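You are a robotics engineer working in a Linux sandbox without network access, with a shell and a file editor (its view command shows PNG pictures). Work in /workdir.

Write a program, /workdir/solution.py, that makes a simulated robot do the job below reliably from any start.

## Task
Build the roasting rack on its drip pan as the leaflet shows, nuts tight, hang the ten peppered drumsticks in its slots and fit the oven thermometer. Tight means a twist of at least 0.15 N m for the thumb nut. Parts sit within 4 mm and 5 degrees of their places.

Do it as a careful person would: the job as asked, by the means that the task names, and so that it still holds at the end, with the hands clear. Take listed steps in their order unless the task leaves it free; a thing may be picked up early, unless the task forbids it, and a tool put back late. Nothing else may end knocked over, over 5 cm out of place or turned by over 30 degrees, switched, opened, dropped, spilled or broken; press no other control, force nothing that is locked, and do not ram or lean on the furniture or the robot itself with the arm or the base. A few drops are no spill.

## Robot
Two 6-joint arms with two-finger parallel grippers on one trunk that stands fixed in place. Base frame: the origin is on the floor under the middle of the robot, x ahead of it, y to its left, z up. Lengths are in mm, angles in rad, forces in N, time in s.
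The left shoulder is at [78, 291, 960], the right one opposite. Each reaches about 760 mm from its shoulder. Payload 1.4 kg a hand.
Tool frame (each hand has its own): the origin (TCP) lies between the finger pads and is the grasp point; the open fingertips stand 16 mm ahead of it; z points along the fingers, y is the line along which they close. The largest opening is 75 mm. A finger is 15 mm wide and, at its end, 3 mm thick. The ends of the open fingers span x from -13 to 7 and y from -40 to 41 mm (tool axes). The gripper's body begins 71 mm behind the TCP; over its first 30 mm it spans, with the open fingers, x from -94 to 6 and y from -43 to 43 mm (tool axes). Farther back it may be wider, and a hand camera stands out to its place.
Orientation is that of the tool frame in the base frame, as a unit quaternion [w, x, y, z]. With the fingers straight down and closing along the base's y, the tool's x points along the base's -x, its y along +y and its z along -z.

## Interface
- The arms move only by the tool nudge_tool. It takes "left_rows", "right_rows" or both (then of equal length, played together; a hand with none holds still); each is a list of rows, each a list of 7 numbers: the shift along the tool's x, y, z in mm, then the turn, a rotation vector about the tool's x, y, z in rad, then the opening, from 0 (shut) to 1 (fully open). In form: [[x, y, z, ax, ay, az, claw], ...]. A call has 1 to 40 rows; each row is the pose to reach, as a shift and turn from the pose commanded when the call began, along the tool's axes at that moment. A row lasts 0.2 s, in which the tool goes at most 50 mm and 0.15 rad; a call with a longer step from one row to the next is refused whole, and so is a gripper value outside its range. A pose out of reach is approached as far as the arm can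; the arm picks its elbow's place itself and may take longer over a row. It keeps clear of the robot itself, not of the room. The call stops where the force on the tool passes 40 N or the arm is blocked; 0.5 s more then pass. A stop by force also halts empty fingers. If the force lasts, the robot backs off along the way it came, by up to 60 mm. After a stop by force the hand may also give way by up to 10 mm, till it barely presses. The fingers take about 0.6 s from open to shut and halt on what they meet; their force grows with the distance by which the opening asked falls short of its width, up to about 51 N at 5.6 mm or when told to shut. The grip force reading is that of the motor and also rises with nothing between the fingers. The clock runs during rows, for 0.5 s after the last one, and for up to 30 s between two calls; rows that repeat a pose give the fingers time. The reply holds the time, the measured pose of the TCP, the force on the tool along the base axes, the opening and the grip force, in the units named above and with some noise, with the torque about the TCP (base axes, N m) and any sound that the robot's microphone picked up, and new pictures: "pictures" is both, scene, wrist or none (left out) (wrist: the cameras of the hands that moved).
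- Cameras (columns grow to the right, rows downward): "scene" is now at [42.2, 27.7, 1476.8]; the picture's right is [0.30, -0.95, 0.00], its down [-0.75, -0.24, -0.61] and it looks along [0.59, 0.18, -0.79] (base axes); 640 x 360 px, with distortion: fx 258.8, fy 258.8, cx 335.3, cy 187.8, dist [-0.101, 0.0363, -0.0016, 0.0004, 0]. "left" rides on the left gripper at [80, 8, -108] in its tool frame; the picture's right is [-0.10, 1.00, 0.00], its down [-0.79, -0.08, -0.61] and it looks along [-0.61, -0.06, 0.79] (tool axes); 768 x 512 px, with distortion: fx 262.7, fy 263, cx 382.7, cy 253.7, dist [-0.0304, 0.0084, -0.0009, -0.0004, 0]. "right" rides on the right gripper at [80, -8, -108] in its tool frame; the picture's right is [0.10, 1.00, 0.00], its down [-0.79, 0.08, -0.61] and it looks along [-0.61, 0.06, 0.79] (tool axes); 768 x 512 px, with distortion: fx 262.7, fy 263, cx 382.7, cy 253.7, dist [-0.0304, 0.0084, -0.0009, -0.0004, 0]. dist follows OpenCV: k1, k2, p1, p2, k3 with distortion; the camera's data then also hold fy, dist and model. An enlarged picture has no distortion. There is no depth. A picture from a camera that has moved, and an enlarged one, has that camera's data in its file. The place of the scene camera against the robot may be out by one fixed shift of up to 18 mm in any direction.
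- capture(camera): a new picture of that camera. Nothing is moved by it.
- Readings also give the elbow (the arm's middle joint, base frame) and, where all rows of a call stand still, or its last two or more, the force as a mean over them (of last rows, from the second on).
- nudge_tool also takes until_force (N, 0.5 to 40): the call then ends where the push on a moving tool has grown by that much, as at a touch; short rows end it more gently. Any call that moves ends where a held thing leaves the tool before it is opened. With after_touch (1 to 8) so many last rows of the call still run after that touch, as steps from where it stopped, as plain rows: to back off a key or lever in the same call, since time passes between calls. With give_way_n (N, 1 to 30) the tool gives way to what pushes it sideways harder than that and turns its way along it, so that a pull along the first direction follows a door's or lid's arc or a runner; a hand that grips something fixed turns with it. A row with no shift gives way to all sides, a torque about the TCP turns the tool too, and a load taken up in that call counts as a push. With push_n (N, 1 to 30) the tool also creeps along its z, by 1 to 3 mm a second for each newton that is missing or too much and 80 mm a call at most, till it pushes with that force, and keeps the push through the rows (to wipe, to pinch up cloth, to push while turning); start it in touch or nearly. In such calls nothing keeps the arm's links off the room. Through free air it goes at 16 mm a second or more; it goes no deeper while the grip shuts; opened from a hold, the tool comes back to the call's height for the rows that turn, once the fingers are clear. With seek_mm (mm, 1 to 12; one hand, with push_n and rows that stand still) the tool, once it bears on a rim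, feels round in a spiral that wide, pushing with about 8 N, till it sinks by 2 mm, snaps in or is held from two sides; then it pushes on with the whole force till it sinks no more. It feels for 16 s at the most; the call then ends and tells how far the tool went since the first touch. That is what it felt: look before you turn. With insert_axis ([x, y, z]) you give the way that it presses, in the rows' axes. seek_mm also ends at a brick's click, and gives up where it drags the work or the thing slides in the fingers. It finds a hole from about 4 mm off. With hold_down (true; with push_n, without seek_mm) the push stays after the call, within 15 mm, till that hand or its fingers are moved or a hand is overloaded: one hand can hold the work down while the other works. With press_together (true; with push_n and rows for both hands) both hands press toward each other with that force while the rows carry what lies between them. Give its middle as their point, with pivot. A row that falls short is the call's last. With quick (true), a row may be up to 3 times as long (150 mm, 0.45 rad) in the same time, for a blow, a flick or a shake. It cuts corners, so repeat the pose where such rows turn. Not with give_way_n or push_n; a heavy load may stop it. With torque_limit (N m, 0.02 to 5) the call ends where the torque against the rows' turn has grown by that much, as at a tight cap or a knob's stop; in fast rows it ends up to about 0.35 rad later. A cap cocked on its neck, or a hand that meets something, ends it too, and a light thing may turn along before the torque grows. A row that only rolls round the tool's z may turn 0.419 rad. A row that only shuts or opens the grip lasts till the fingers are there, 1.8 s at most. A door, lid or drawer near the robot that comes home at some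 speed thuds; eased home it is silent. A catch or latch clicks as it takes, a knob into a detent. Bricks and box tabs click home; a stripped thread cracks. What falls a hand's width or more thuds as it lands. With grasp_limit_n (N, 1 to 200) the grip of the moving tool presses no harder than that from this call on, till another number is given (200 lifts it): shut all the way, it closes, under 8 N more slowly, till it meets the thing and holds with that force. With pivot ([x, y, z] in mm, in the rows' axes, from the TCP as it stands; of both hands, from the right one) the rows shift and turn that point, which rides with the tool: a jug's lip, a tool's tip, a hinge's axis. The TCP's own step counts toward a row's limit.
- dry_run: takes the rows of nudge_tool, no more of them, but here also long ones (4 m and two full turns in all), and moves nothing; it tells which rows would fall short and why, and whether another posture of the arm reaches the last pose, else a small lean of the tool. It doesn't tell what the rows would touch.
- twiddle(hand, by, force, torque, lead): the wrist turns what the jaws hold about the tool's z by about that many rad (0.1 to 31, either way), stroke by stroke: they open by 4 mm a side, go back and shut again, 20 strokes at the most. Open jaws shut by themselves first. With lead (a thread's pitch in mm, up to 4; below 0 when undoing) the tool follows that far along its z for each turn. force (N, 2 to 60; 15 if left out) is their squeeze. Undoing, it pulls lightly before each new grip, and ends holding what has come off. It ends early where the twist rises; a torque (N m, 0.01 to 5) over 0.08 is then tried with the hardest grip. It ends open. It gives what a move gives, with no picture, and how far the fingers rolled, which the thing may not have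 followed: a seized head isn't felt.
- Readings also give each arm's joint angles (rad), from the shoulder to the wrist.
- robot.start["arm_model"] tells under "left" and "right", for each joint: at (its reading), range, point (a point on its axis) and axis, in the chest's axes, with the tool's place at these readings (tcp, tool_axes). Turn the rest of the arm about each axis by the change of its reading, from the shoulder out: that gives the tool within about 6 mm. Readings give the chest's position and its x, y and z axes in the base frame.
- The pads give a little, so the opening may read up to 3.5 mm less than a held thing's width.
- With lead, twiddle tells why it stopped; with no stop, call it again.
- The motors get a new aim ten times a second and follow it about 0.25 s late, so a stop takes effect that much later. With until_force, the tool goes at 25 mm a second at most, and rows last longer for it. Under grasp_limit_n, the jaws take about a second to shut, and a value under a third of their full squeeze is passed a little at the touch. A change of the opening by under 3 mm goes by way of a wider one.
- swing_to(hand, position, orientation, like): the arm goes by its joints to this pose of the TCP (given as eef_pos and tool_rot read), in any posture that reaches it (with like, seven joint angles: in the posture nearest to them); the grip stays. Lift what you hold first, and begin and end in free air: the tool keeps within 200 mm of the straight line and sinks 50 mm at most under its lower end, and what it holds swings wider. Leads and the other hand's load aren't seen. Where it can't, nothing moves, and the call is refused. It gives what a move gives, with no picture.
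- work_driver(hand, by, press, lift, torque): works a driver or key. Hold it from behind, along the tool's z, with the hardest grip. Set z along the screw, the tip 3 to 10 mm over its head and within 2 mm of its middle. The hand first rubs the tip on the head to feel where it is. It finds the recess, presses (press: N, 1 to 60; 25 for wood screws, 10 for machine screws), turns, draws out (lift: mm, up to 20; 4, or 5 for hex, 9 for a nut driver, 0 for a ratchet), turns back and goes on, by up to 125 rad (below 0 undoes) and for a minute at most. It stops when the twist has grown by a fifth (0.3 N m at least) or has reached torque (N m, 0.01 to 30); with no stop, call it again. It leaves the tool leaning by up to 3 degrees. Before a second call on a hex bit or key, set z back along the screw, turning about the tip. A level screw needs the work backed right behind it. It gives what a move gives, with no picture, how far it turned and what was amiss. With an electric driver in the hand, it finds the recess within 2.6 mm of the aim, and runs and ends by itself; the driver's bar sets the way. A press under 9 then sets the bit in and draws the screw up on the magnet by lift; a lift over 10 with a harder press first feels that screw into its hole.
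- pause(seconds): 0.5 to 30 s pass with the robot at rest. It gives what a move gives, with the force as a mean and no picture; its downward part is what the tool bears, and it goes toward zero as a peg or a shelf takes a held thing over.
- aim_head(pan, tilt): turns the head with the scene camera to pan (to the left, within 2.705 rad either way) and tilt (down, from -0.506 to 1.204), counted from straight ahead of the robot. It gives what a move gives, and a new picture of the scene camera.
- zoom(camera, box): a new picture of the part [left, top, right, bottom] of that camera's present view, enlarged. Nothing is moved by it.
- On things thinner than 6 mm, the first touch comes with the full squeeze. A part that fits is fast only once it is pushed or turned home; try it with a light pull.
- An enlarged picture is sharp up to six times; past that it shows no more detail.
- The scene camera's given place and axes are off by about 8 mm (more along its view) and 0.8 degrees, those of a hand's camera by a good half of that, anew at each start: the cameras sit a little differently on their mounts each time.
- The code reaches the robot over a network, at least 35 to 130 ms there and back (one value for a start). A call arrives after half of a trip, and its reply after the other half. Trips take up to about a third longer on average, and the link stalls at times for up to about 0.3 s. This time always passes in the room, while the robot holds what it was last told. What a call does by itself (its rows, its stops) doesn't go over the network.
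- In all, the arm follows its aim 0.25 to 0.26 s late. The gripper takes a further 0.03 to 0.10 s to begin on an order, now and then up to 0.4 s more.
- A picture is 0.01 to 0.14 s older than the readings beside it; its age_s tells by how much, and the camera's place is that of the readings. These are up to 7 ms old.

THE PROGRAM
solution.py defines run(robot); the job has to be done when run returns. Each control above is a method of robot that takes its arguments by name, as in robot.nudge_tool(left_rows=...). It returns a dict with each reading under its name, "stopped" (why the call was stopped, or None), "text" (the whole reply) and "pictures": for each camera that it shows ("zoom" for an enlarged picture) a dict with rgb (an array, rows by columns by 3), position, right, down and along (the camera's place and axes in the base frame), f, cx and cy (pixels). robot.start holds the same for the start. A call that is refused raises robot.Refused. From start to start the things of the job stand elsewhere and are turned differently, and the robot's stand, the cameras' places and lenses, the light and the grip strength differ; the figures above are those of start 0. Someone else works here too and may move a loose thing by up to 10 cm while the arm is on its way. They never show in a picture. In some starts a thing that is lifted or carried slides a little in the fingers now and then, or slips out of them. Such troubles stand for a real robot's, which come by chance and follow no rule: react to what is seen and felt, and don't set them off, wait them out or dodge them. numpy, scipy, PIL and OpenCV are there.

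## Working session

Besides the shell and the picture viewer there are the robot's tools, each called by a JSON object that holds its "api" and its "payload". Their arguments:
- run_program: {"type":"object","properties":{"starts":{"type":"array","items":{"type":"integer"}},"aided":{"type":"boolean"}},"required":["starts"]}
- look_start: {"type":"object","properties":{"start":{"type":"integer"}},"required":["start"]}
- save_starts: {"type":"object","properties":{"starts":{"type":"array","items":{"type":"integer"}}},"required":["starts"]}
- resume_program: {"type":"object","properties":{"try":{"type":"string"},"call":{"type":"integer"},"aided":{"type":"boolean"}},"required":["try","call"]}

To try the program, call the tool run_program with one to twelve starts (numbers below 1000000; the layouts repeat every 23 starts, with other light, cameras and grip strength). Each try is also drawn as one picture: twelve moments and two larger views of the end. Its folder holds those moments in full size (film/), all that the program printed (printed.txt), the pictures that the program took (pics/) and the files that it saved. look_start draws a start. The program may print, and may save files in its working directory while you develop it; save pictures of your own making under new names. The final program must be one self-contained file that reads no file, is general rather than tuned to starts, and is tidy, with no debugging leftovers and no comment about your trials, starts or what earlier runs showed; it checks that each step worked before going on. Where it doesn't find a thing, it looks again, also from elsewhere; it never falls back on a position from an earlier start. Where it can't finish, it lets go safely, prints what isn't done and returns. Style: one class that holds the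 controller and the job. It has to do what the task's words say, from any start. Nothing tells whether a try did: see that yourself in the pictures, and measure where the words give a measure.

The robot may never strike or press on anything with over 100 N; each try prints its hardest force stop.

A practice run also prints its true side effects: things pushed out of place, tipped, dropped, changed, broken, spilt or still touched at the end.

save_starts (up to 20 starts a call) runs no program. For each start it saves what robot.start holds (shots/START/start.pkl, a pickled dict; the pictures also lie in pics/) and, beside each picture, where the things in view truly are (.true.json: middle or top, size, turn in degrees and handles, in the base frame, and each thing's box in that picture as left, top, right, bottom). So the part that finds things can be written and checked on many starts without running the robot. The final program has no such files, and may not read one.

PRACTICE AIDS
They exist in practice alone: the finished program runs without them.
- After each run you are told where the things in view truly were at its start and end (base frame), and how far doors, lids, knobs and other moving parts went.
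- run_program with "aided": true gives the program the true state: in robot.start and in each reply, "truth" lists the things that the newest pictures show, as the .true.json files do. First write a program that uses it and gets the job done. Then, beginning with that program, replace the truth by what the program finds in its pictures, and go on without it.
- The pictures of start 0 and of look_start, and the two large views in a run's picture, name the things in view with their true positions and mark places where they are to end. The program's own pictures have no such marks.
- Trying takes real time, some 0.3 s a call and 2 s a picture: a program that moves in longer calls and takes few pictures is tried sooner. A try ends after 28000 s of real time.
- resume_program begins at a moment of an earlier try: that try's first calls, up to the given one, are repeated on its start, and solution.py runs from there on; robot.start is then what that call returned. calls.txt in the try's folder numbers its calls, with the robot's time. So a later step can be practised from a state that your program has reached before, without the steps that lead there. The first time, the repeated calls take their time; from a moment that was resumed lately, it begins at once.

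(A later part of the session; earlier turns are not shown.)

{"api": "run_program", "payload": {"starts": [20,21,22,48,49,52,54,57,59,60,61,65], "aided": true}}

```text
start 20: the program ran to its end; ended at 2167 s after 1109 calls; force stops 0; side effects: none; picture: runs/018_start20/film.png
truly, at the start (base frame, mm): rack leg middle [405.0, -305.0, 833.0], turned -90.0 degrees; rack leg middle [405.0, -370.0, 833.0], turned -90.0 degrees; rack leg middle [470.0, -305.0, 833.0], turned -90.0 degrees; rack leg middle [470.0, -370.0, 833.0], turned -90.0 degrees; slotted plate middle [440.0, 395.0, 777.0], turned -90.0 degrees; chicken drumstick middle [299.0, 231.0, 766.0], turned 94.0 degrees; chicken drumstick middle [374.0, 231.0, 766.0], turned 87.0 degrees; chicken drumstick middle [438.0, 231.0, 766.0], turned 92.0 degrees; chicken drumstick middle [512.0, 231.0, 766.0], turned 86.0 degrees; chicken drumstick middle [575.0, 231.0, 766.0], turned 93.0 degrees; chicken drumstick middle [300.0, -171.0, 766.0], turned -92.0 degrees; chicken drumstick middle [374.0, -171.0, 766.0], turned -86.0 degrees; chicken drumstick middle [437.0, -171.0, 766.0], turned -93.0 degrees; chicken drumstick middle [512.0, -171.0, 766.0], turned -87.0 degrees; chicken drumstick middle [575.0, -171.0, 766.0], turned -94.0 degrees; oven thermometer middle [568.0, -503.0, 780.0], turned 100.0 degrees
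truly, at the end (base frame, mm): rack leg middle [297.0, -16.0, 837.0], turned 0.0 degrees; rack leg middle [297.0, 75.0, 837.0], turned -4.0 degrees; slotted plate middle [439.0, 29.0, 919.0], turned -90.0 degrees; chicken drumstick middle [546.0, 75.0, 858.0], turned -37.0 degrees; chicken drumstick middle [440.0, 74.0, 858.0], turned -90.0 degrees; chicken drumstick middle [494.0, 73.0, 858.0], turned -90.0 degrees; chicken drumstick middle [386.0, 72.0, 858.0], turned -89.0 degrees; chicken drumstick middle [333.0, 72.0, 858.0], turned -45.0 degrees; chicken drumstick middle [546.0, -16.0, 858.0], turned 42.0 degrees; chicken drumstick middle [374.0, -172.0, 766.0], turned -86.0 degrees; chicken drumstick middle [437.0, -172.0, 766.0], turned -93.0 degrees; chicken drumstick middle [512.0, -172.0, 766.0], turned -87.0 degrees; chicken drumstick middle [575.0, -172.0, 766.0], turned -94.0 degrees; oven thermometer middle [440.0, 29.0, 908.0], turned -86.0 degrees; thumb nut middle [583.0, -15.0, 914.0], turned -153.0 degrees; thumb nut middle [583.0, 73.0, 914.0], turned -78.0 degrees
['nut', 'drumstick', 'drumstick', 'drumstick', 'drumstick']

start 21: the program ran to its end; ended at 2073 s after 1036 calls; force stops 0; side effects: none; picture: runs/018_start21/film.png
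truly, at the start (base frame, mm): rack leg middle [455.0, -305.0, 833.0], turned -90.0 degrees; rack leg middle [455.0, -370.0, 833.0], turned -90.0 degrees; rack leg middle [520.0, -305.0, 833.0], turned -90.0 degrees; rack leg middle [520.0, -370.0, 833.0], turned -90.0 degrees; slotted plate middle [490.0, 395.0, 777.0], turned -90.0 degrees; chicken drumstick middle [349.0, 231.0, 766.0], turned 94.0 degrees; chicken drumstick middle [424.0, 231.0, 766.0], turned 87.0 degrees; chicken drumstick middle [488.0, 231.0, 766.0], turned 92.0 degrees; chicken drumstick middle [562.0, 231.0, 766.0], turned 86.0 degrees; chicken drumstick middle [625.0, 231.0, 766.0], turned 93.0 degrees; chicken drumstick middle [350.0, -171.0, 766.0], turned -92.0 degrees; chicken drumstick middle [424.0, -171.0, 766.0], turned -86.0 degrees; chicken drumstick middle [487.0, -171.0, 766.0], turned -93.0 degrees; chicken drumstick middle [562.0, -171.0, 766.0], turned -87.0 degrees; chicken drumstick middle [625.0, -171.0, 766.0], turned -94.0 degrees; oven thermometer middle [338.0, -317.0, 772.0], turned -15.0 degrees
truly, at the end (base frame, mm): rack leg middle [634.0, 74.0, 837.0], turned 86.0 degrees; rack leg middle [633.0, -15.0, 837.0], turned -94.0 degrees; rack leg middle [347.0, 75.0, 837.0], turned 0.0 degrees; rack leg middle [348.0, -15.0, 837.0], turned 0.0 degrees; slotted plate middle [491.0, 30.0, 919.0], turned -90.0 degrees; chicken drumstick middle [598.0, 74.0, 858.0], turned -37.0 degrees; chicken drumstick middle [543.0, 76.0, 858.0], turned -53.0 degrees; chicken drumstick middle [490.0, 74.0, 858.0], turned -83.0 degrees; chicken drumstick middle [435.0, 71.0, 858.0], turned -89.0 degrees; chicken drumstick middle [382.0, 76.0, 858.0], turned 80.0 degrees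; chicken drumstick middle [597.0, -14.0, 858.0], turned 38.0 degrees; chicken drumstick middle [543.0, -16.0, 858.0], turned 76.0 degrees; chicken drumstick middle [487.0, -172.0, 766.0], turned -93.0 degrees; chicken drumstick middle [562.0, -172.0, 766.0], turned -87.0 degrees; chicken drumstick middle [625.0, -172.0, 766.0], turned -94.0 degrees; oven thermometer middle [491.0, 31.0, 908.0], turned 150.0 degrees
['nut', 'nut', 'drumstick', 'drumstick', 'drumstick']

start 22: the program ran to its end; ended at 1680 s after 882 calls; force stops 0; side effects: none; picture: runs/018_start22/film.png
truly, at the start (base frame, mm): rack leg middle [355.0, -255.0, 833.0], turned -90.0 degrees; rack leg middle [355.0, -320.0, 833.0], turned -90.0 degrees; rack leg middle [420.0, -255.0, 833.0], turned -90.0 degrees; rack leg middle [420.0, -320.0, 833.0], turned -90.0 degrees; slotted plate middle [390.0, 445.0, 777.0], turned -90.0 degrees; chicken drumstick middle [249.0, 281.0, 766.0], turned 94.0 degrees; chicken drumstick middle [324.0, 281.0, 766.0], turned 87.0 degrees; chicken drumstick middle [388.0, 281.0, 766.0], turned 92.0 degrees; chicken drumstick middle [462.0, 281.0, 766.0], turned 86.0 degrees; chicken drumstick middle [525.0, 281.0, 766.0], turned 93.0 degrees; chicken drumstick middle [250.0, -121.0, 766.0], turned -92.0 degrees; chicken drumstick middle [324.0, -121.0, 766.0], turned -86.0 degrees; chicken drumstick middle [387.0, -121.0, 766.0], turned -93.0 degrees; chicken drumstick middle [462.0, -121.0, 766.0], turned -87.0 degrees; chicken drumstick middle [525.0, -121.0, 766.0], turned -94.0 degrees; oven thermometer middle [557.0, -348.0, 758.0], turned -33.0 degrees
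truly, at the end (base frame, mm): rack leg middle [246.0, 35.0, 837.0], turned 0.0 degrees; rack leg middle [532.0, 37.0, 837.0], turned 90.0 degrees; rack leg middle [245.0, 126.0, 837.0], turned 0.0 degrees; slotted plate middle [387.0, 82.0, 919.0], turned -90.0 degrees; chicken drumstick middle [279.0, 125.0, 858.0], turned -90.0 degrees; chicken drumstick middle [494.0, 126.0, 858.0], turned -36.0 degrees; chicken drumstick middle [443.0, 126.0, 858.0], turned -89.0 degrees; chicken drumstick middle [334.0, 127.0, 858.0], turned -89.0 degrees; chicken drumstick middle [389.0, 125.0, 858.0], turned -93.0 degrees; chicken drumstick middle [498.0, 36.0, 858.0], turned 82.0 degrees; chicken drumstick middle [442.0, 37.0, 858.0], turned 91.0 degrees; chicken drumstick middle [389.0, 37.0, 858.0], turned 89.0 degrees; chicken drumstick middle [336.0, 38.0, 858.0], turned 91.0 degrees; chicken drumstick middle [282.0, 39.0, 858.0], turned 90.0 degrees; oven thermometer middle [387.0, 83.0, 908.0], turned -63.0 degrees; thumb nut middle [570.0, -256.0, 751.0], turned 89.0 degrees
['nut', 'nut', 'nut', 'nut', 'drumstick']

start 48: the program ran to its end; ended at 1887 s after 941 calls; force stops 0; side effects: none; picture: runs/018_start48/film.png
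truly, at the start (base frame, mm): rack leg middle [405.0, -205.0, 833.0], turned -90.0 degrees; rack leg middle [405.0, -270.0, 833.0], turned -90.0 degrees; rack leg middle [470.0, -205.0, 833.0], turned -90.0 degrees; rack leg middle [470.0, -270.0, 833.0], turned -90.0 degrees; slotted plate middle [440.0, 495.0, 777.0], turned -90.0 degrees; chicken drumstick middle [298.0, 331.0, 766.0], turned 94.0 degrees; chicken drumstick middle [373.0, 331.0, 766.0], turned 87.0 degrees; chicken drumstick middle [438.0, 331.0, 766.0], turned 92.0 degrees; chicken drumstick middle [512.0, 331.0, 766.0], turned 86.0 degrees; chicken drumstick middle [575.0, 331.0, 766.0], turned 93.0 degrees; chicken drumstick middle [300.0, -71.0, 766.0], turned -92.0 degrees; chicken drumstick middle [374.0, -71.0, 766.0], turned -86.0 degrees; chicken drumstick middle [437.0, -71.0, 766.0], turned -93.0 degrees; chicken drumstick middle [512.0, -71.0, 766.0], turned -87.0 degrees; chicken drumstick middle [575.0, -71.0, 766.0], turned -94.0 degrees; oven thermometer middle [635.0, -196.0, 758.0], turned -168.0 degrees
truly, at the end (base frame, mm): rack leg middle [297.0, 175.0, 837.0], turned 1.0 degrees; rack leg middle [297.0, 85.0, 837.0], turned 0.0 degrees; rack leg middle [583.0, 86.0, 837.0], turned 93.0 degrees; slotted plate middle [439.0, 132.0, 919.0], turned -90.0 degrees; chicken drumstick middle [547.0, 176.0, 858.0], turned -37.0 degrees; chicken drumstick middle [386.0, 174.0, 858.0], turned -89.0 degrees; chicken drumstick middle [493.0, 178.0, 858.0], turned -90.0 degrees; chicken drumstick middle [441.0, 176.0, 858.0], turned -87.0 degrees; chicken drumstick middle [333.0, 173.0, 858.0], turned -87.0 degrees; chicken drumstick middle [548.0, 87.0, 858.0], turned 123.0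 degrees; chicken drumstick middle [375.0, -71.0, 766.0], turned -86.0 degrees; chicken drumstick middle [494.0, 87.0, 858.0], turned 75.0 degrees; chicken drumstick middle [512.0, -71.0, 766.0], turned -87.0 degrees; chicken drumstick middle [575.0, -71.0, 766.0], turned -94.0 degrees; oven thermometer middle [440.0, 131.0, 908.0], turned -102.0 degrees; thumb nut middle [583.0, 176.0, 914.0], turned -20.0 degrees
['nut', 'nut', 'nut', 'nut', 'drumstick', 'drumstick', 'drumstick']

start 49: the program ran to its end; ended at 2118 s after 1102 calls; force stops 0; side effects: none; picture: runs/018_start49/film.png
truly, at the start (base frame, mm): rack leg middle [405.0, -305.0, 833.0], turned -90.0 degrees; rack leg middle [405.0, -370.0, 833.0], turned -90.0 degrees; rack leg middle [470.0, -305.0, 833.0], turned -90.0 degrees; rack leg middle [470.0, -370.0, 833.0], turned -90.0 degrees; slotted plate middle [440.0, 395.0, 777.0], turned -90.0 degrees; chicken drumstick middle [299.0, 231.0, 766.0], turned 94.0 degrees; chicken drumstick middle [374.0, 231.0, 766.0], turned 87.0 degrees; chicken drumstick middle [438.0, 231.0, 766.0], turned 92.0 degrees; chicken drumstick middle [512.0, 231.0, 766.0], turned 86.0 degrees; chicken drumstick middle [575.0, 231.0, 766.0], turned 93.0 degrees; chicken drumstick middle [300.0, -171.0, 766.0], turned -92.0 degrees; chicken drumstick middle [374.0, -171.0, 766.0], turned -86.0 degrees; chicken drumstick middle [437.0, -171.0, 766.0], turned -93.0 degrees; chicken drumstick middle [512.0, -171.0, 766.0], turned -87.0 degrees; chicken drumstick middle [575.0, -171.0, 766.0], turned -94.0 degrees; oven thermometer middle [619.0, -311.0, 758.0], turned 84.0 degrees
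truly, at the end (base frame, mm): rack leg middle [583.0, -15.0, 837.0], turned 87.0 degrees; rack leg middle [297.0, -15.0, 837.0], turned 0.0 degrees; rack leg middle [583.0, 74.0, 837.0], turned 86.0 degrees; rack leg middle [297.0, 75.0, 837.0], turned 0.0 degrees; slotted plate middle [440.0, 29.0, 919.0], turned -90.0 degrees; chicken drumstick middle [546.0, 76.0, 858.0], turned -38.0 degrees; chicken drumstick middle [439.0, 74.0, 858.0], turned -89.0 degrees; chicken drumstick middle [494.0, 77.0, 858.0], turned -92.0 degrees; chicken drumstick middle [386.0, 75.0, 858.0], turned -93.0 degrees; chicken drumstick middle [332.0, 74.0, 858.0], turned -92.0 degrees; chicken drumstick middle [300.0, -172.0, 766.0], turned -92.0 degrees; chicken drumstick middle [546.0, -13.0, 858.0], turned 39.0 degrees; chicken drumstick middle [492.0, -18.0, 858.0], turned 74.0 degrees; chicken drumstick middle [439.0, -16.0, 858.0], turned 89.0 degrees; chicken drumstick middle [384.0, -16.0, 858.0], turned 86.0 degrees; oven thermometer middle [440.0, 30.0, 908.0], turned -139.0 degrees
['nut', 'nut', 'drumstick']

start 52: the program ran to its end; ended at 2225 s after 1027 calls; force stops 0; side effects: none; picture: runs/018_start52/film.png
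truly, at the start (base frame, mm): rack leg middle [355.0, -305.0, 833.0], turned -90.0 degrees; rack leg middle [355.0, -370.0, 833.0], turned -90.0 degrees; rack leg middle [420.0, -305.0, 833.0], turned -90.0 degrees; rack leg middle [420.0, -370.0, 833.0], turned -90.0 degrees; slotted plate middle [390.0, 395.0, 777.0], turned -90.0 degrees; chicken drumstick middle [249.0, 231.0, 766.0], turned 94.0 degrees; chicken drumstick middle [324.0, 231.0, 766.0], turned 87.0 degrees; chicken drumstick middle [388.0, 231.0, 766.0], turned 92.0 degrees; chicken drumstick middle [462.0, 231.0, 766.0], turned 86.0 degrees; chicken drumstick middle [525.0, 231.0, 766.0], turned 93.0 degrees; chicken drumstick middle [250.0, -171.0, 766.0], turned -92.0 degrees; chicken drumstick middle [324.0, -171.0, 766.0], turned -86.0 degrees; chicken drumstick middle [387.0, -171.0, 766.0], turned -93.0 degrees; chicken drumstick middle [462.0, -171.0, 766.0], turned -87.0 degrees; chicken drumstick middle [525.0, -171.0, 766.0], turned -94.0 degrees; oven thermometer middle [541.0, -346.0, 772.0], turned 150.0 degrees
truly, at the end (base frame, mm): rack leg middle [247.0, -16.0, 837.0], turned 0.0 degrees; rack leg middle [247.0, 74.0, 837.0], turned -4.0 degrees; slotted plate middle [390.0, 30.0, 919.0], turned -90.0 degrees; chicken drumstick middle [390.0, 73.0, 858.0], turned -88.0 degrees; chicken drumstick middle [443.0, 74.0, 858.0], turned -89.0 degrees; chicken drumstick middle [496.0, 76.0, 858.0], turned -37.0 degrees; chicken drumstick middle [281.0, 75.0, 858.0], turned -44.0 degrees; chicken drumstick middle [336.0, 76.0, 858.0], turned -88.0 degrees; chicken drumstick middle [497.0, -16.0, 858.0], turned 38.0 degrees; chicken drumstick middle [390.0, -24.0, 858.0],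 turned 91.0 degrees; chicken drumstick middle [444.0, -16.0, 858.0], turned 90.0 degrees; chicken drumstick middle [462.0, -172.0, 766.0], turned -87.0 degrees; chicken drumstick middle [525.0, -172.0, 766.0], turned -94.0 degrees; oven thermometer middle [290.0, -186.0, 772.0], turned 31.0 degrees; thumb nut middle [247.0, -16.0, 920.0], turned 60.0 degrees; thumb nut middle [533.0, -15.0, 914.0], turned -24.0 degrees
['nut', 'drumstick', 'drumstick', 'thermometer']

start 54: the program ran to its end; ended at 2170 s after 1060 calls; force stops 0; side effects: none; picture: runs/018_start54/film.png
truly, at the start (base frame, mm): rack leg middle [455.0, -305.0, 833.0], turned -90.0 degrees; rack leg middle [455.0, -370.0, 833.0], turned -90.0 degrees; rack leg middle [520.0, -305.0, 833.0], turned -90.0 degrees; rack leg middle [520.0, -370.0, 833.0], turned -90.0 degrees; slotted plate middle [490.0, 395.0, 777.0], turned -90.0 degrees; chicken drumstick middle [348.0, 231.0, 766.0], turned 94.0 degrees; chicken drumstick middle [423.0, 231.0, 766.0], turned 87.0 degrees; chicken drumstick middle [488.0, 231.0, 766.0], turned 92.0 degrees; chicken drumstick middle [562.0, 231.0, 766.0], turned 86.0 degrees; chicken drumstick middle [625.0, 231.0, 766.0], turned 93.0 degrees; chicken drumstick middle [350.0, -171.0, 766.0], turned -92.0 degrees; chicken drumstick middle [424.0, -171.0, 766.0], turned -86.0 degrees; chicken drumstick middle [488.0, -171.0, 766.0], turned -93.0 degrees; chicken drumstick middle [562.0, -171.0, 766.0], turned -87.0 degrees; chicken drumstick middle [625.0, -171.0, 766.0], turned -94.0 degrees; oven thermometer middle [669.0, -457.0, 780.0], turned -22.0 degrees
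truly, at the end (base frame, mm): rack leg middle [346.0, 75.0, 837.0], turned -2.0 degrees; rack leg middle [347.0, -15.0, 837.0], turned -90.0 degrees; slotted plate middle [490.0, 30.0, 919.0], turned -90.0 degrees; chicken drumstick middle [598.0, 76.0, 858.0], turned -35.0 degrees; chicken drumstick middle [490.0, 75.0, 858.0], turned -88.0 degrees; chicken drumstick middle [544.0, 77.0, 858.0], turned -67.0 degrees; chicken drumstick middle [437.0, 76.0, 858.0], turned -87.0 degrees; chicken drumstick middle [380.0, 77.0, 858.0], turned 118.0 degrees; chicken drumstick middle [599.0, -16.0, 858.0], turned 39.0 degrees; chicken drumstick middle [425.0, -172.0, 766.0], turned -86.0 degrees; chicken drumstick middle [487.0, -172.0, 766.0], turned -93.0 degrees; chicken drumstick middle [562.0, -172.0, 766.0], turned -87.0 degrees; chicken drumstick middle [625.0, -172.0, 766.0], turned -94.0 degrees; oven thermometer middle [490.0, 31.0, 908.0], turned 39.0 degrees; thumb nut middle [632.0, -13.0, 914.0], turned -67.0 degrees; thumb nut middle [634.0, 75.0, 914.0], turned -54.0 degrees
['nut', 'nut', 'drumstick', 'drumstick', 'drumstick', 'drumstick', 'drumstick']

start 57: the program ran to its end; ended at 2038 s after 1120 calls; force stops 0; side effects: none; picture: runs/018_start57/film.png
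truly, at the start (base frame, mm): rack leg middle [455.0, -355.0, 833.0], turned -90.0 degrees; rack leg middle [455.0, -420.0, 833.0], turned -90.0 degrees; rack leg middle [520.0, -355.0, 833.0], turned -90.0 degrees; rack leg middle [520.0, -420.0, 833.0], turned -90.0 degrees; slotted plate middle [490.0, 345.0, 777.0], turned -90.0 degrees; chicken drumstick middle [349.0, 181.0, 766.0], turned 94.0 degrees; chicken drumstick middle [424.0, 181.0, 766.0], turned 87.0 degrees; chicken drumstick middle [488.0, 181.0, 766.0], turned 92.0 degrees; chicken drumstick middle [562.0, 181.0, 766.0], turned 86.0 degrees; chicken drumstick middle [625.0, 181.0, 766.0], turned 93.0 degrees; chicken drumstick middle [350.0, -221.0, 766.0], turned -92.0 degrees; chicken drumstick middle [424.0, -221.0, 766.0], turned -86.0 degrees; chicken drumstick middle [487.0, -221.0, 766.0], turned -93.0 degrees; chicken drumstick middle [562.0, -221.0, 766.0], turned -87.0 degrees; chicken drumstick middle [625.0, -221.0, 766.0], turned -94.0 degrees; oven thermometer middle [324.0, -424.0, 762.0], turned -68.0 degrees
truly, at the end (base frame, mm): rack leg middle [634.0, 26.0, 837.0], turned -90.0 degrees; rack leg middle [347.0, -65.0, 837.0], turned -90.0 degrees; rack leg middle [633.0, -64.0, 837.0], turned -90.0 degrees; rack leg middle [348.0, 25.0, 837.0], turned 0.0 degrees; slotted plate middle [491.0, -20.0, 919.0], turned -90.0 degrees; chicken drumstick middle [596.0, 25.0, 858.0], turned -37.0 degrees; chicken drumstick middle [545.0, 27.0, 858.0], turned -66.0 degrees; chicken drumstick middle [491.0, 26.0, 858.0], turned -83.0 degrees; chicken drumstick middle [435.0, 25.0, 858.0], turned -89.0 degrees; chicken drumstick middle [384.0, 24.0, 858.0], turned 68.0 degrees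; chicken drumstick middle [599.0, -65.0, 858.0], turned 53.0 degrees; chicken drumstick middle [544.0, -64.0, 858.0], turned 61.0 degrees; chicken drumstick middle [493.0, -69.0, 858.0], turned 88.0 degrees; chicken drumstick middle [562.0, -222.0, 766.0], turned -87.0 degrees; chicken drumstick middle [625.0, -222.0, 766.0], turned -94.0 degrees; oven thermometer middle [492.0, -19.0, 908.0], turned -172.0 degrees
['nut', 'nut', 'nut', 'nut', 'drumstick', 'drumstick', 'drumstick']

start 59: the program ran to its end; ended at 2214 s after 973 calls; force stops 0; side effects: none; picture: runs/018_start59/film.png
truly, at the start (base frame, mm): rack leg middle [455.0, -305.0, 833.0], turned -90.0 degrees; rack leg middle [455.0, -370.0, 833.0], turned -90.0 degrees; rack leg middle [520.0, -305.0, 833.0], turned -90.0 degrees; rack leg middle [520.0, -370.0, 833.0], turned -90.0 degrees; slotted plate middle [490.0, 395.0, 777.0], turned -90.0 degrees; chicken drumstick middle [348.0, 231.0, 766.0], turned 94.0 degrees; chicken drumstick middle [423.0, 231.0, 766.0], turned 87.0 degrees; chicken drumstick middle [488.0, 231.0, 766.0], turned 92.0 degrees; chicken drumstick middle [562.0, 231.0, 766.0], turned 86.0 degrees; chicken drumstick middle [625.0, 231.0, 766.0], turned 93.0 degrees; chicken drumstick middle [350.0, -171.0, 766.0], turned -92.0 degrees; chicken drumstick middle [424.0, -171.0, 766.0], turned -86.0 degrees; chicken drumstick middle [488.0, -171.0, 766.0], turned -93.0 degrees; chicken drumstick middle [562.0, -171.0, 766.0], turned -87.0 degrees; chicken drumstick middle [625.0, -171.0, 766.0], turned -94.0 degrees; oven thermometer middle [496.0, -505.0, 780.0], turned -123.0 degrees
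truly, at the end (base frame, mm): rack leg middle [633.0, -13.0, 837.0], turned -92.0 degrees; rack leg middle [347.0, -15.0, 837.0], turned -90.0 degrees; rack leg middle [632.0, 77.0, 837.0], turned -2.0 degrees; rack leg middle [346.0, 75.0, 837.0], turned 1.0 degrees; slotted plate middle [491.0, 30.0, 919.0], turned -90.0 degrees; chicken drumstick middle [596.0, 77.0, 858.0], turned -36.0 degrees; chicken drumstick middle [546.0, 78.0, 858.0], turned -66.0 degrees; chicken drumstick middle [490.0, 77.0, 858.0], turned -80.0 degrees; chicken drumstick middle [437.0, 77.0, 858.0], turned 90.0 degrees; chicken drumstick middle [624.0, 232.0, 766.0], turned 92.0 degrees; chicken drumstick middle [380.0, 70.0, 858.0], turned 94.0 degrees; chicken drumstick middle [425.0, -172.0, 766.0], turned -86.0 degrees; chicken drumstick middle [487.0, -172.0, 766.0], turned -93.0 degrees; chicken drumstick middle [562.0, -172.0, 766.0], turned -87.0 degrees; chicken drumstick middle [625.0, -172.0, 766.0], turned -94.0 degrees; oven thermometer middle [496.0, -505.0, 780.0], turned -123.0 degrees
['nut', 'nut', 'nut', 'drumstick', 'drumstick', 'drumstick', 'drumstick', 'drumstick', 'drumstick', 'thermometer']

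start 60: the program ran to its end; ended at 2086 s after 1069 calls; force stops 0; side effects: none; picture: runs/018_start60/film.png
truly, at the start (base frame, mm): rack leg middle [405.0, -355.0, 833.0], turned -90.0 degrees; rack leg middle [405.0, -420.0, 833.0], turned -90.0 degrees; rack leg middle [470.0, -355.0, 833.0], turned -90.0 degrees; rack leg middle [470.0, -420.0, 833.0], turned -90.0 degrees; slotted plate middle [440.0, 345.0, 777.0], turned -90.0 degrees; chicken drumstick middle [299.0, 181.0, 766.0], turned 94.0 degrees; chicken drumstick middle [374.0, 181.0, 766.0], turned 87.0 degrees; chicken drumstick middle [438.0, 181.0, 766.0], turned 92.0 degrees; chicken drumstick middle [512.0, 181.0, 766.0], turned 86.0 degrees; chicken drumstick middle [575.0, 181.0, 766.0], turned 93.0 degrees; chicken drumstick middle [300.0, -221.0, 766.0], turned -92.0 degrees; chicken drumstick middle [374.0, -221.0, 766.0], turned -86.0 degrees; chicken drumstick middle [437.0, -221.0, 766.0], turned -93.0 degrees; chicken drumstick middle [512.0, -221.0, 766.0], turned -87.0 degrees; chicken drumstick middle [575.0, -221.0, 766.0], turned -94.0 degrees; oven thermometer middle [269.0, -382.0, 758.0], turned 86.0 degrees
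truly, at the end (base frame, mm): rack leg middle [582.0, -70.0, 837.0], turned -94.0 degrees; rack leg middle [296.0, -63.0, 837.0], turned -1.0 degrees; rack leg middle [297.0, 27.0, 837.0], turned -1.0 degrees; rack leg middle [583.0, 20.0, 837.0], turned 85.0 degrees; slotted plate middle [439.0, -21.0, 919.0], turned -92.0 degrees; chicken drumstick middle [547.0, 20.0, 858.0], turned -39.0 degrees; chicken drumstick middle [440.0, 25.0, 858.0], turned -92.0 degrees; chicken drumstick middle [493.0, 24.0, 858.0], turned -84.0 degrees; chicken drumstick middle [387.0, 27.0, 858.0], turned -92.0 degrees; chicken drumstick middle [334.0, 30.0, 858.0], turned 142.0 degrees; chicken drumstick middle [547.0, -71.0, 858.0], turned 36.0 degrees; chicken drumstick middle [492.0, -67.0, 858.0], turned 86.0 degrees; chicken drumstick middle [440.0, -69.0, 858.0], turned 87.0 degrees; chicken drumstick middle [512.0, -222.0, 766.0], turned -87.0 degrees; chicken drumstick middle [575.0, -222.0, 766.0], turned -94.0 degrees; oven thermometer middle [440.0, -21.0, 908.0], turned 130.0 degrees
['nut', 'nut', 'drumstick', 'drumstick', 'drumstick']

start 61: the program ran to its end; ended at 2064 s after 1021 calls; force stops 0; side effects: none; picture: runs/018_start61/film.png
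truly, at the start (base frame, mm): rack leg middle [455.0, -405.0, 833.0], turned -90.0 degrees; rack leg middle [455.0, -470.0, 833.0], turned -90.0 degrees; rack leg middle [520.0, -405.0, 833.0], turned -90.0 degrees; rack leg middle [520.0, -470.0, 833.0], turned -90.0 degrees; slotted plate middle [490.0, 295.0, 777.0], turned -90.0 degrees; chicken drumstick middle [349.0, 131.0, 766.0], turned 94.0 degrees; chicken drumstick middle [424.0, 131.0, 766.0], turned 87.0 degrees; chicken drumstick middle [488.0, 131.0, 766.0], turned 92.0 degrees; chicken drumstick middle [562.0, 131.0, 766.0], turned 86.0 degrees; chicken drumstick middle [625.0, 131.0, 766.0], turned 93.0 degrees; chicken drumstick middle [350.0, -271.0, 766.0], turned -92.0 degrees; chicken drumstick middle [424.0, -271.0, 766.0], turned -86.0 degrees; chicken drumstick middle [487.0, -271.0, 766.0], turned -93.0 degrees; chicken drumstick middle [562.0, -271.0, 766.0], turned -87.0 degrees; chicken drumstick middle [625.0, -271.0, 766.0], turned -94.0 degrees; oven thermometer middle [571.0, -380.0, 772.0], turned -114.0 degrees
truly, at the end (base frame, mm): rack leg middle [633.0, -24.0, 837.0], turned -94.0 degrees; rack leg middle [347.0, -24.0, 837.0], turned -90.0 degrees; rack leg middle [634.0, -114.0, 837.0], turned -94.0 degrees; rack leg middle [347.0, -114.0, 837.0], turned -90.0 degrees; slotted plate middle [489.0, -70.0, 919.0], turned -90.0 degrees; chicken drumstick middle [597.0, -23.0, 858.0], turned -39.0 degrees; chicken drumstick middle [543.0, -23.0, 858.0], turned -68.0 degrees; chicken drumstick middle [488.0, -25.0, 858.0], turned -68.0 degrees; chicken drumstick middle [436.0, -22.0, 858.0], turned -91.0 degrees; chicken drumstick middle [383.0, -25.0, 858.0], turned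 72.0 degrees; chicken drumstick middle [596.0, -116.0, 858.0], turned 38.0 degrees; chicken drumstick middle [490.0, -116.0, 858.0], turned 89.0 degrees; chicken drumstick middle [544.0, -115.0, 858.0], turned 58.0 degrees; chicken drumstick middle [437.0, -116.0, 858.0], turned 90.0 degrees; chicken drumstick middle [618.0, -264.0, 766.0], turned -102.0 degrees; oven thermometer middle [489.0, -71.0, 908.0], turned 169.0 degrees
['nut', 'nut', 'drumstick']

start 65: the program ran to its end; ended at 2243 s after 1086 calls; force stops 0; side effects: none; picture: runs/018_start65/film.png
truly, at the start (base frame, mm): rack leg middle [455.0, -355.0, 833.0], turned -90.0 degrees; rack leg middle [455.0, -420.0, 833.0], turned -90.0 degrees; rack leg middle [520.0, -355.0, 833.0], turned -90.0 degrees; rack leg middle [520.0, -420.0, 833.0], turned -90.0 degrees; slotted plate middle [490.0, 345.0, 777.0], turned -90.0 degrees; chicken drumstick middle [349.0, 181.0, 766.0], turned 94.0 degrees; chicken drumstick middle [424.0, 181.0, 766.0], turned 87.0 degrees; chicken drumstick middle [488.0, 181.0, 766.0], turned 92.0 degrees; chicken drumstick middle [562.0, 181.0, 766.0], turned 86.0 degrees; chicken drumstick middle [625.0, 181.0, 766.0], turned 93.0 degrees; chicken drumstick middle [350.0, -221.0, 766.0], turned -92.0 degrees; chicken drumstick middle [424.0, -221.0, 766.0], turned -86.0 degrees; chicken drumstick middle [487.0, -221.0, 766.0], turned -93.0 degrees; chicken drumstick middle [562.0, -221.0, 766.0], turned -87.0 degrees; chicken drumstick middle [625.0, -221.0, 766.0], turned -94.0 degrees; oven thermometer middle [670.0, -356.0, 758.0], turned 7.0 degrees
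truly, at the end (base frame, mm): rack leg middle [634.0, -67.0, 837.0], turned -94.0 degrees; rack leg middle [348.0, 26.0, 837.0], turned 0.0 degrees; rack leg middle [348.0, -64.0, 837.0], turned -90.0 degrees; slotted plate middle [490.0, -20.0, 919.0], turned -91.0 degrees; chicken drumstick middle [597.0, 24.0, 858.0], turned -30.0 degrees; chicken drumstick middle [543.0, 26.0, 858.0], turned -67.0 degrees; chicken drumstick middle [489.0, 26.0, 858.0], turned -77.0 degrees; chicken drumstick middle [437.0, 23.0, 858.0], turned -83.0 degrees; chicken drumstick middle [380.0, 58.0, 777.0], turned 95.0 degrees; chicken drumstick middle [382.0, 23.0, 858.0], turned 90.0 degrees; chicken drumstick middle [598.0, -68.0, 858.0], turned 37.0 degrees; chicken drumstick middle [481.0, -210.0, 766.0], turned -107.0 degrees; chicken drumstick middle [562.0, -222.0, 766.0], turned -87.0 degrees; chicken drumstick middle [625.0, -222.0, 766.0], turned -94.0 degrees; oven thermometer middle [374.0, 283.0, 772.0], turned -1.0 degrees; thumb nut middle [569.0, -502.0, 747.0], turned 157.0 degrees
['nut', 'nut', 'drumstick', 'drumstick', 'drumstick', 'drumstick', 'thermometer']
```

```bash
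cd /workdir; ls; ls runs | tail -30; wc -l src/*.py; wc -l runs/018_start*/log.txt
```

```text
dev
pics
runs
shots
solution.py
src
start0
015_start1
015_start2
015_start3
016_start1
016_start2
016_start3
017_start23
017_start24
017_start27
017_start28
017_start30
017_start31
017_start32
017_start33
017_start35
017_start39
017_start40
017_start41
018_start20
018_start21
018_start22
018_start48
018_start49
018_start52
018_start54
018_start57
018_start59
018_start60
018_start61
018_start65
   281 src/a_geo.py
   196 src/b_vis.py
   377 src/c_parts.py
   291 src/d_arm.py
   246 src/e_look.py
   218 src/f_find.py
   390 src/g_handle.py
   130 src/h_job.py
     4 src/z_run.py
  2133 total
   445 runs/018_start20/log.txt
   410 runs/018_start21/log.txt
   381 runs/018_start22/log.txt
   410 runs/018_start48/log.txt
   463 runs/018_start49/log.txt
   389 runs/018_start52/log.txt
   384 runs/018_start54/log.txt
   476 runs/018_start57/log.txt
   374 runs/018_start59/log.txt
   423 runs/018_start60/log.txt
   370 runs/018_start61/log.txt
   391 runs/018_start65/log.txt
  4916 total
```

```bash
cd /workdir; cat src/h_job.py
```

```text
    # The job

    def get_ready(self):
        """Finds the kit and measures the errors of both arms."""
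        self.parts, self.holders, self.obstacles = [], [], {}
        for hand in HANDS:
            pose = self.tool(hand)
            pose[2, 3] = max(pose[2, 3], 1005)
            self.slide(hand, pose, step=30)
        self.park()
        self.find_site()
        self.place_room()
        self.overview((PLATE, DRUMSTICK, LEG, POST, THERMOMETER))
        self.holders = [inverse(self.mat) @ leg.pose for leg in self.known(LEG) if leg.pose[2, 2] > 0.9]
        self.obstacles["unexplored"] = [block((-210, -600, 700), (600, 600, 920))]
        for hand in HANDS:
            self.calibrate(hand)
            self.park()
        del self.obstacles["unexplored"]
        self.place_room()

    def push_in(self, kind, goal):
        """Fits a leg, a nut or the thermometer, which go into their places from above."""
        hand, tool = self.bring(kind, goal)
        self.mate(hand, goal, tool)
        self.confirm(self.let_go(hand, goal, fitted=True), goal)

    def fit_plate(self, goal):
        """Puts the plate over the four studs, with the head's camera watching it; where a stud stops it, it is tried elsewhere."""
        on_studs, misses = shifted(goal, STUD_LENGTH * UP), []
        hand, tool = self.bring(PLATE, goal)
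        self.travel(hand, shifted(self.carrying(hand, on_studs, tool), 24 * UP))
        view = self.face(RACK)
        self.sight_plate(hand, view)
        for _ in range(25):
            aim = nudged(on_studs, best_guess(self.random, goal[:3, 3] - view.pose[:3, 3], HOLES, misses))
            for _ in range(4):
                tool = self.carrying(hand, aim, tool)
                self.settle(hand, shifted(tool, 5 * UP), 0, tries=1)
                holes = self.sight_plate(hand, view)
                if np.linalg.norm((holes - placed(aim, HOLES) - 5 * UP) * [1, 1, 0.2], axis=1).max() < 0.75:
                    break
            misses.append((holes - placed(on_studs, HOLES))[:, :2])
            self.plumb(hand, tool, 5, -10)
            if self.sight_plate(hand, view)[:, 2].max() < on_studs[2, 3] - 5:
                self.plumb(hand, tool, -10, -STUD_LENGTH - 6, step=4)
                self.confirm(self.let_go(hand, goal, fitted=True), goal)
                self.forget(self.known(THERMOMETER))
                return
            self.plumb(hand, tool, -10, 14, step=5)
        raise Trouble("the plate does not go over the studs")

    def hang_drumstick(self, goal):
        """Slides a drumstick's shank into its slot from the side, lets it swing straight, and sets its knuckle down on the plate."""
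        hand, tool = self.bring(DRUMSTICK, goal)
        arm, outward = self.arms[hand], np.array([0, np.sign(goal[1, 3]), 0])
        if np.linalg.norm(self.held(hand)[:3, 3] - goal[:3, 3]) < 35:
            tool = self.carrying(hand, goal, self.tool(hand))
        else:
            self.glide(hand, shifted(self.carrying(hand, goal, tool), 62 * outward + 10 * UP))
            self.check_hold(hand)
            tool = self.carrying(hand, goal, tool)
            self.slide(hand, shifted(tool, 36 * outward + 10 * UP), step=8)
        self.slide(hand, shifted(tool, 8 * UP), step=6)
        for squeeze in (LOOSE_SQUEEZE, LOOSE_SQUEEZE, DRUMSTICK.squeeze):
            self.set_jaws(hand, 0, squeeze)
        self.check_hold(hand)
        # A drumstick that still hangs askew comes to rest over its shank.
        tool = shifted(self.carrying(hand, goal, tool), 12 * (tool @ arm.hold)[:3, 2] * [1, 1, 0])
        self.settle(hand, shifted(tool, 1.5 * UP), 1.0, [knuckle_of(arm.hold)], height=0.5)
        self.check_grip(hand)
        self.confirm(self.let_go(hand, frame(goal[:3, 3], spin(2, heading_of(tool))), fitted=True), goal)

    def done(self, kind, goal):
        part = self.occupant(kind, goal)
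        return part is not None and (kind is not NUT or part.tight)

    def fit(self, kind, goal):
        """Does one step of the leaflet."""
        if kind in (PLATE, DRUMSTICK, THERMOMETER) and self.missing(kind):
            self.reclaim(kind, goal)
        if not self.occupant(kind, goal):
            self.find((NUT, THERMOMETER) if kind is NUT else (kind,))
            if kind is PLATE:
                self.fit_plate(goal)
            elif kind is DRUMSTICK:
                self.hang_drumstick(goal)
            else:
                self.push_in(kind, shifted(goal, THREAD_LENGTH * UP) if kind is NUT else goal)
        if kind is NUT:
            self.tighten(self.occupant(NUT, goal), goal)

    def inspect(self):
        """Looks over the finished rack; a part that is not in its place goes off the record of what is done."""
        for kind, goal in STEPS[len(CORNERS):]:
            self.confirm(self.occupant(kind, goal), goal)
        self.park()

    def insist(self, step, *arguments):
        """Does a step, and after a trouble clears the hands and does it again."""
        for arm in self.arms.values():
            arm.spurned = []
        for attempts_left in reversed(range(ATTEMPTS)):
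            try:
                return step(*arguments)
            except self.troubles:
                self.recover()
                if not attempts_left:
                    raise

    def complete(self):
        for kind, goal in STEPS:
            if not self.done(kind, goal):
                self.insist(self.fit, kind, goal)

    def work(self):
        try:
            self.insist(self.get_ready)
            self.complete()
            for _ in range(ATTEMPTS):
                with suppress(*self.troubles):
                    self.inspect()
                    print("The rack is built, with its nuts tight, the drumsticks hung and the thermometer fitted.")
                    return
                self.complete()
            raise Trouble("the rack does not pass its last inspection")
        except self.troubles as trouble:
            left = [kind.name for kind, goal in STEPS if not self.done(kind, goal)]
            print("Stopped, since %s. Not done: %s." % (trouble, ", ".join("%d %s" % (left.count(name), name) for name in dict.fromkeys(left))))
```

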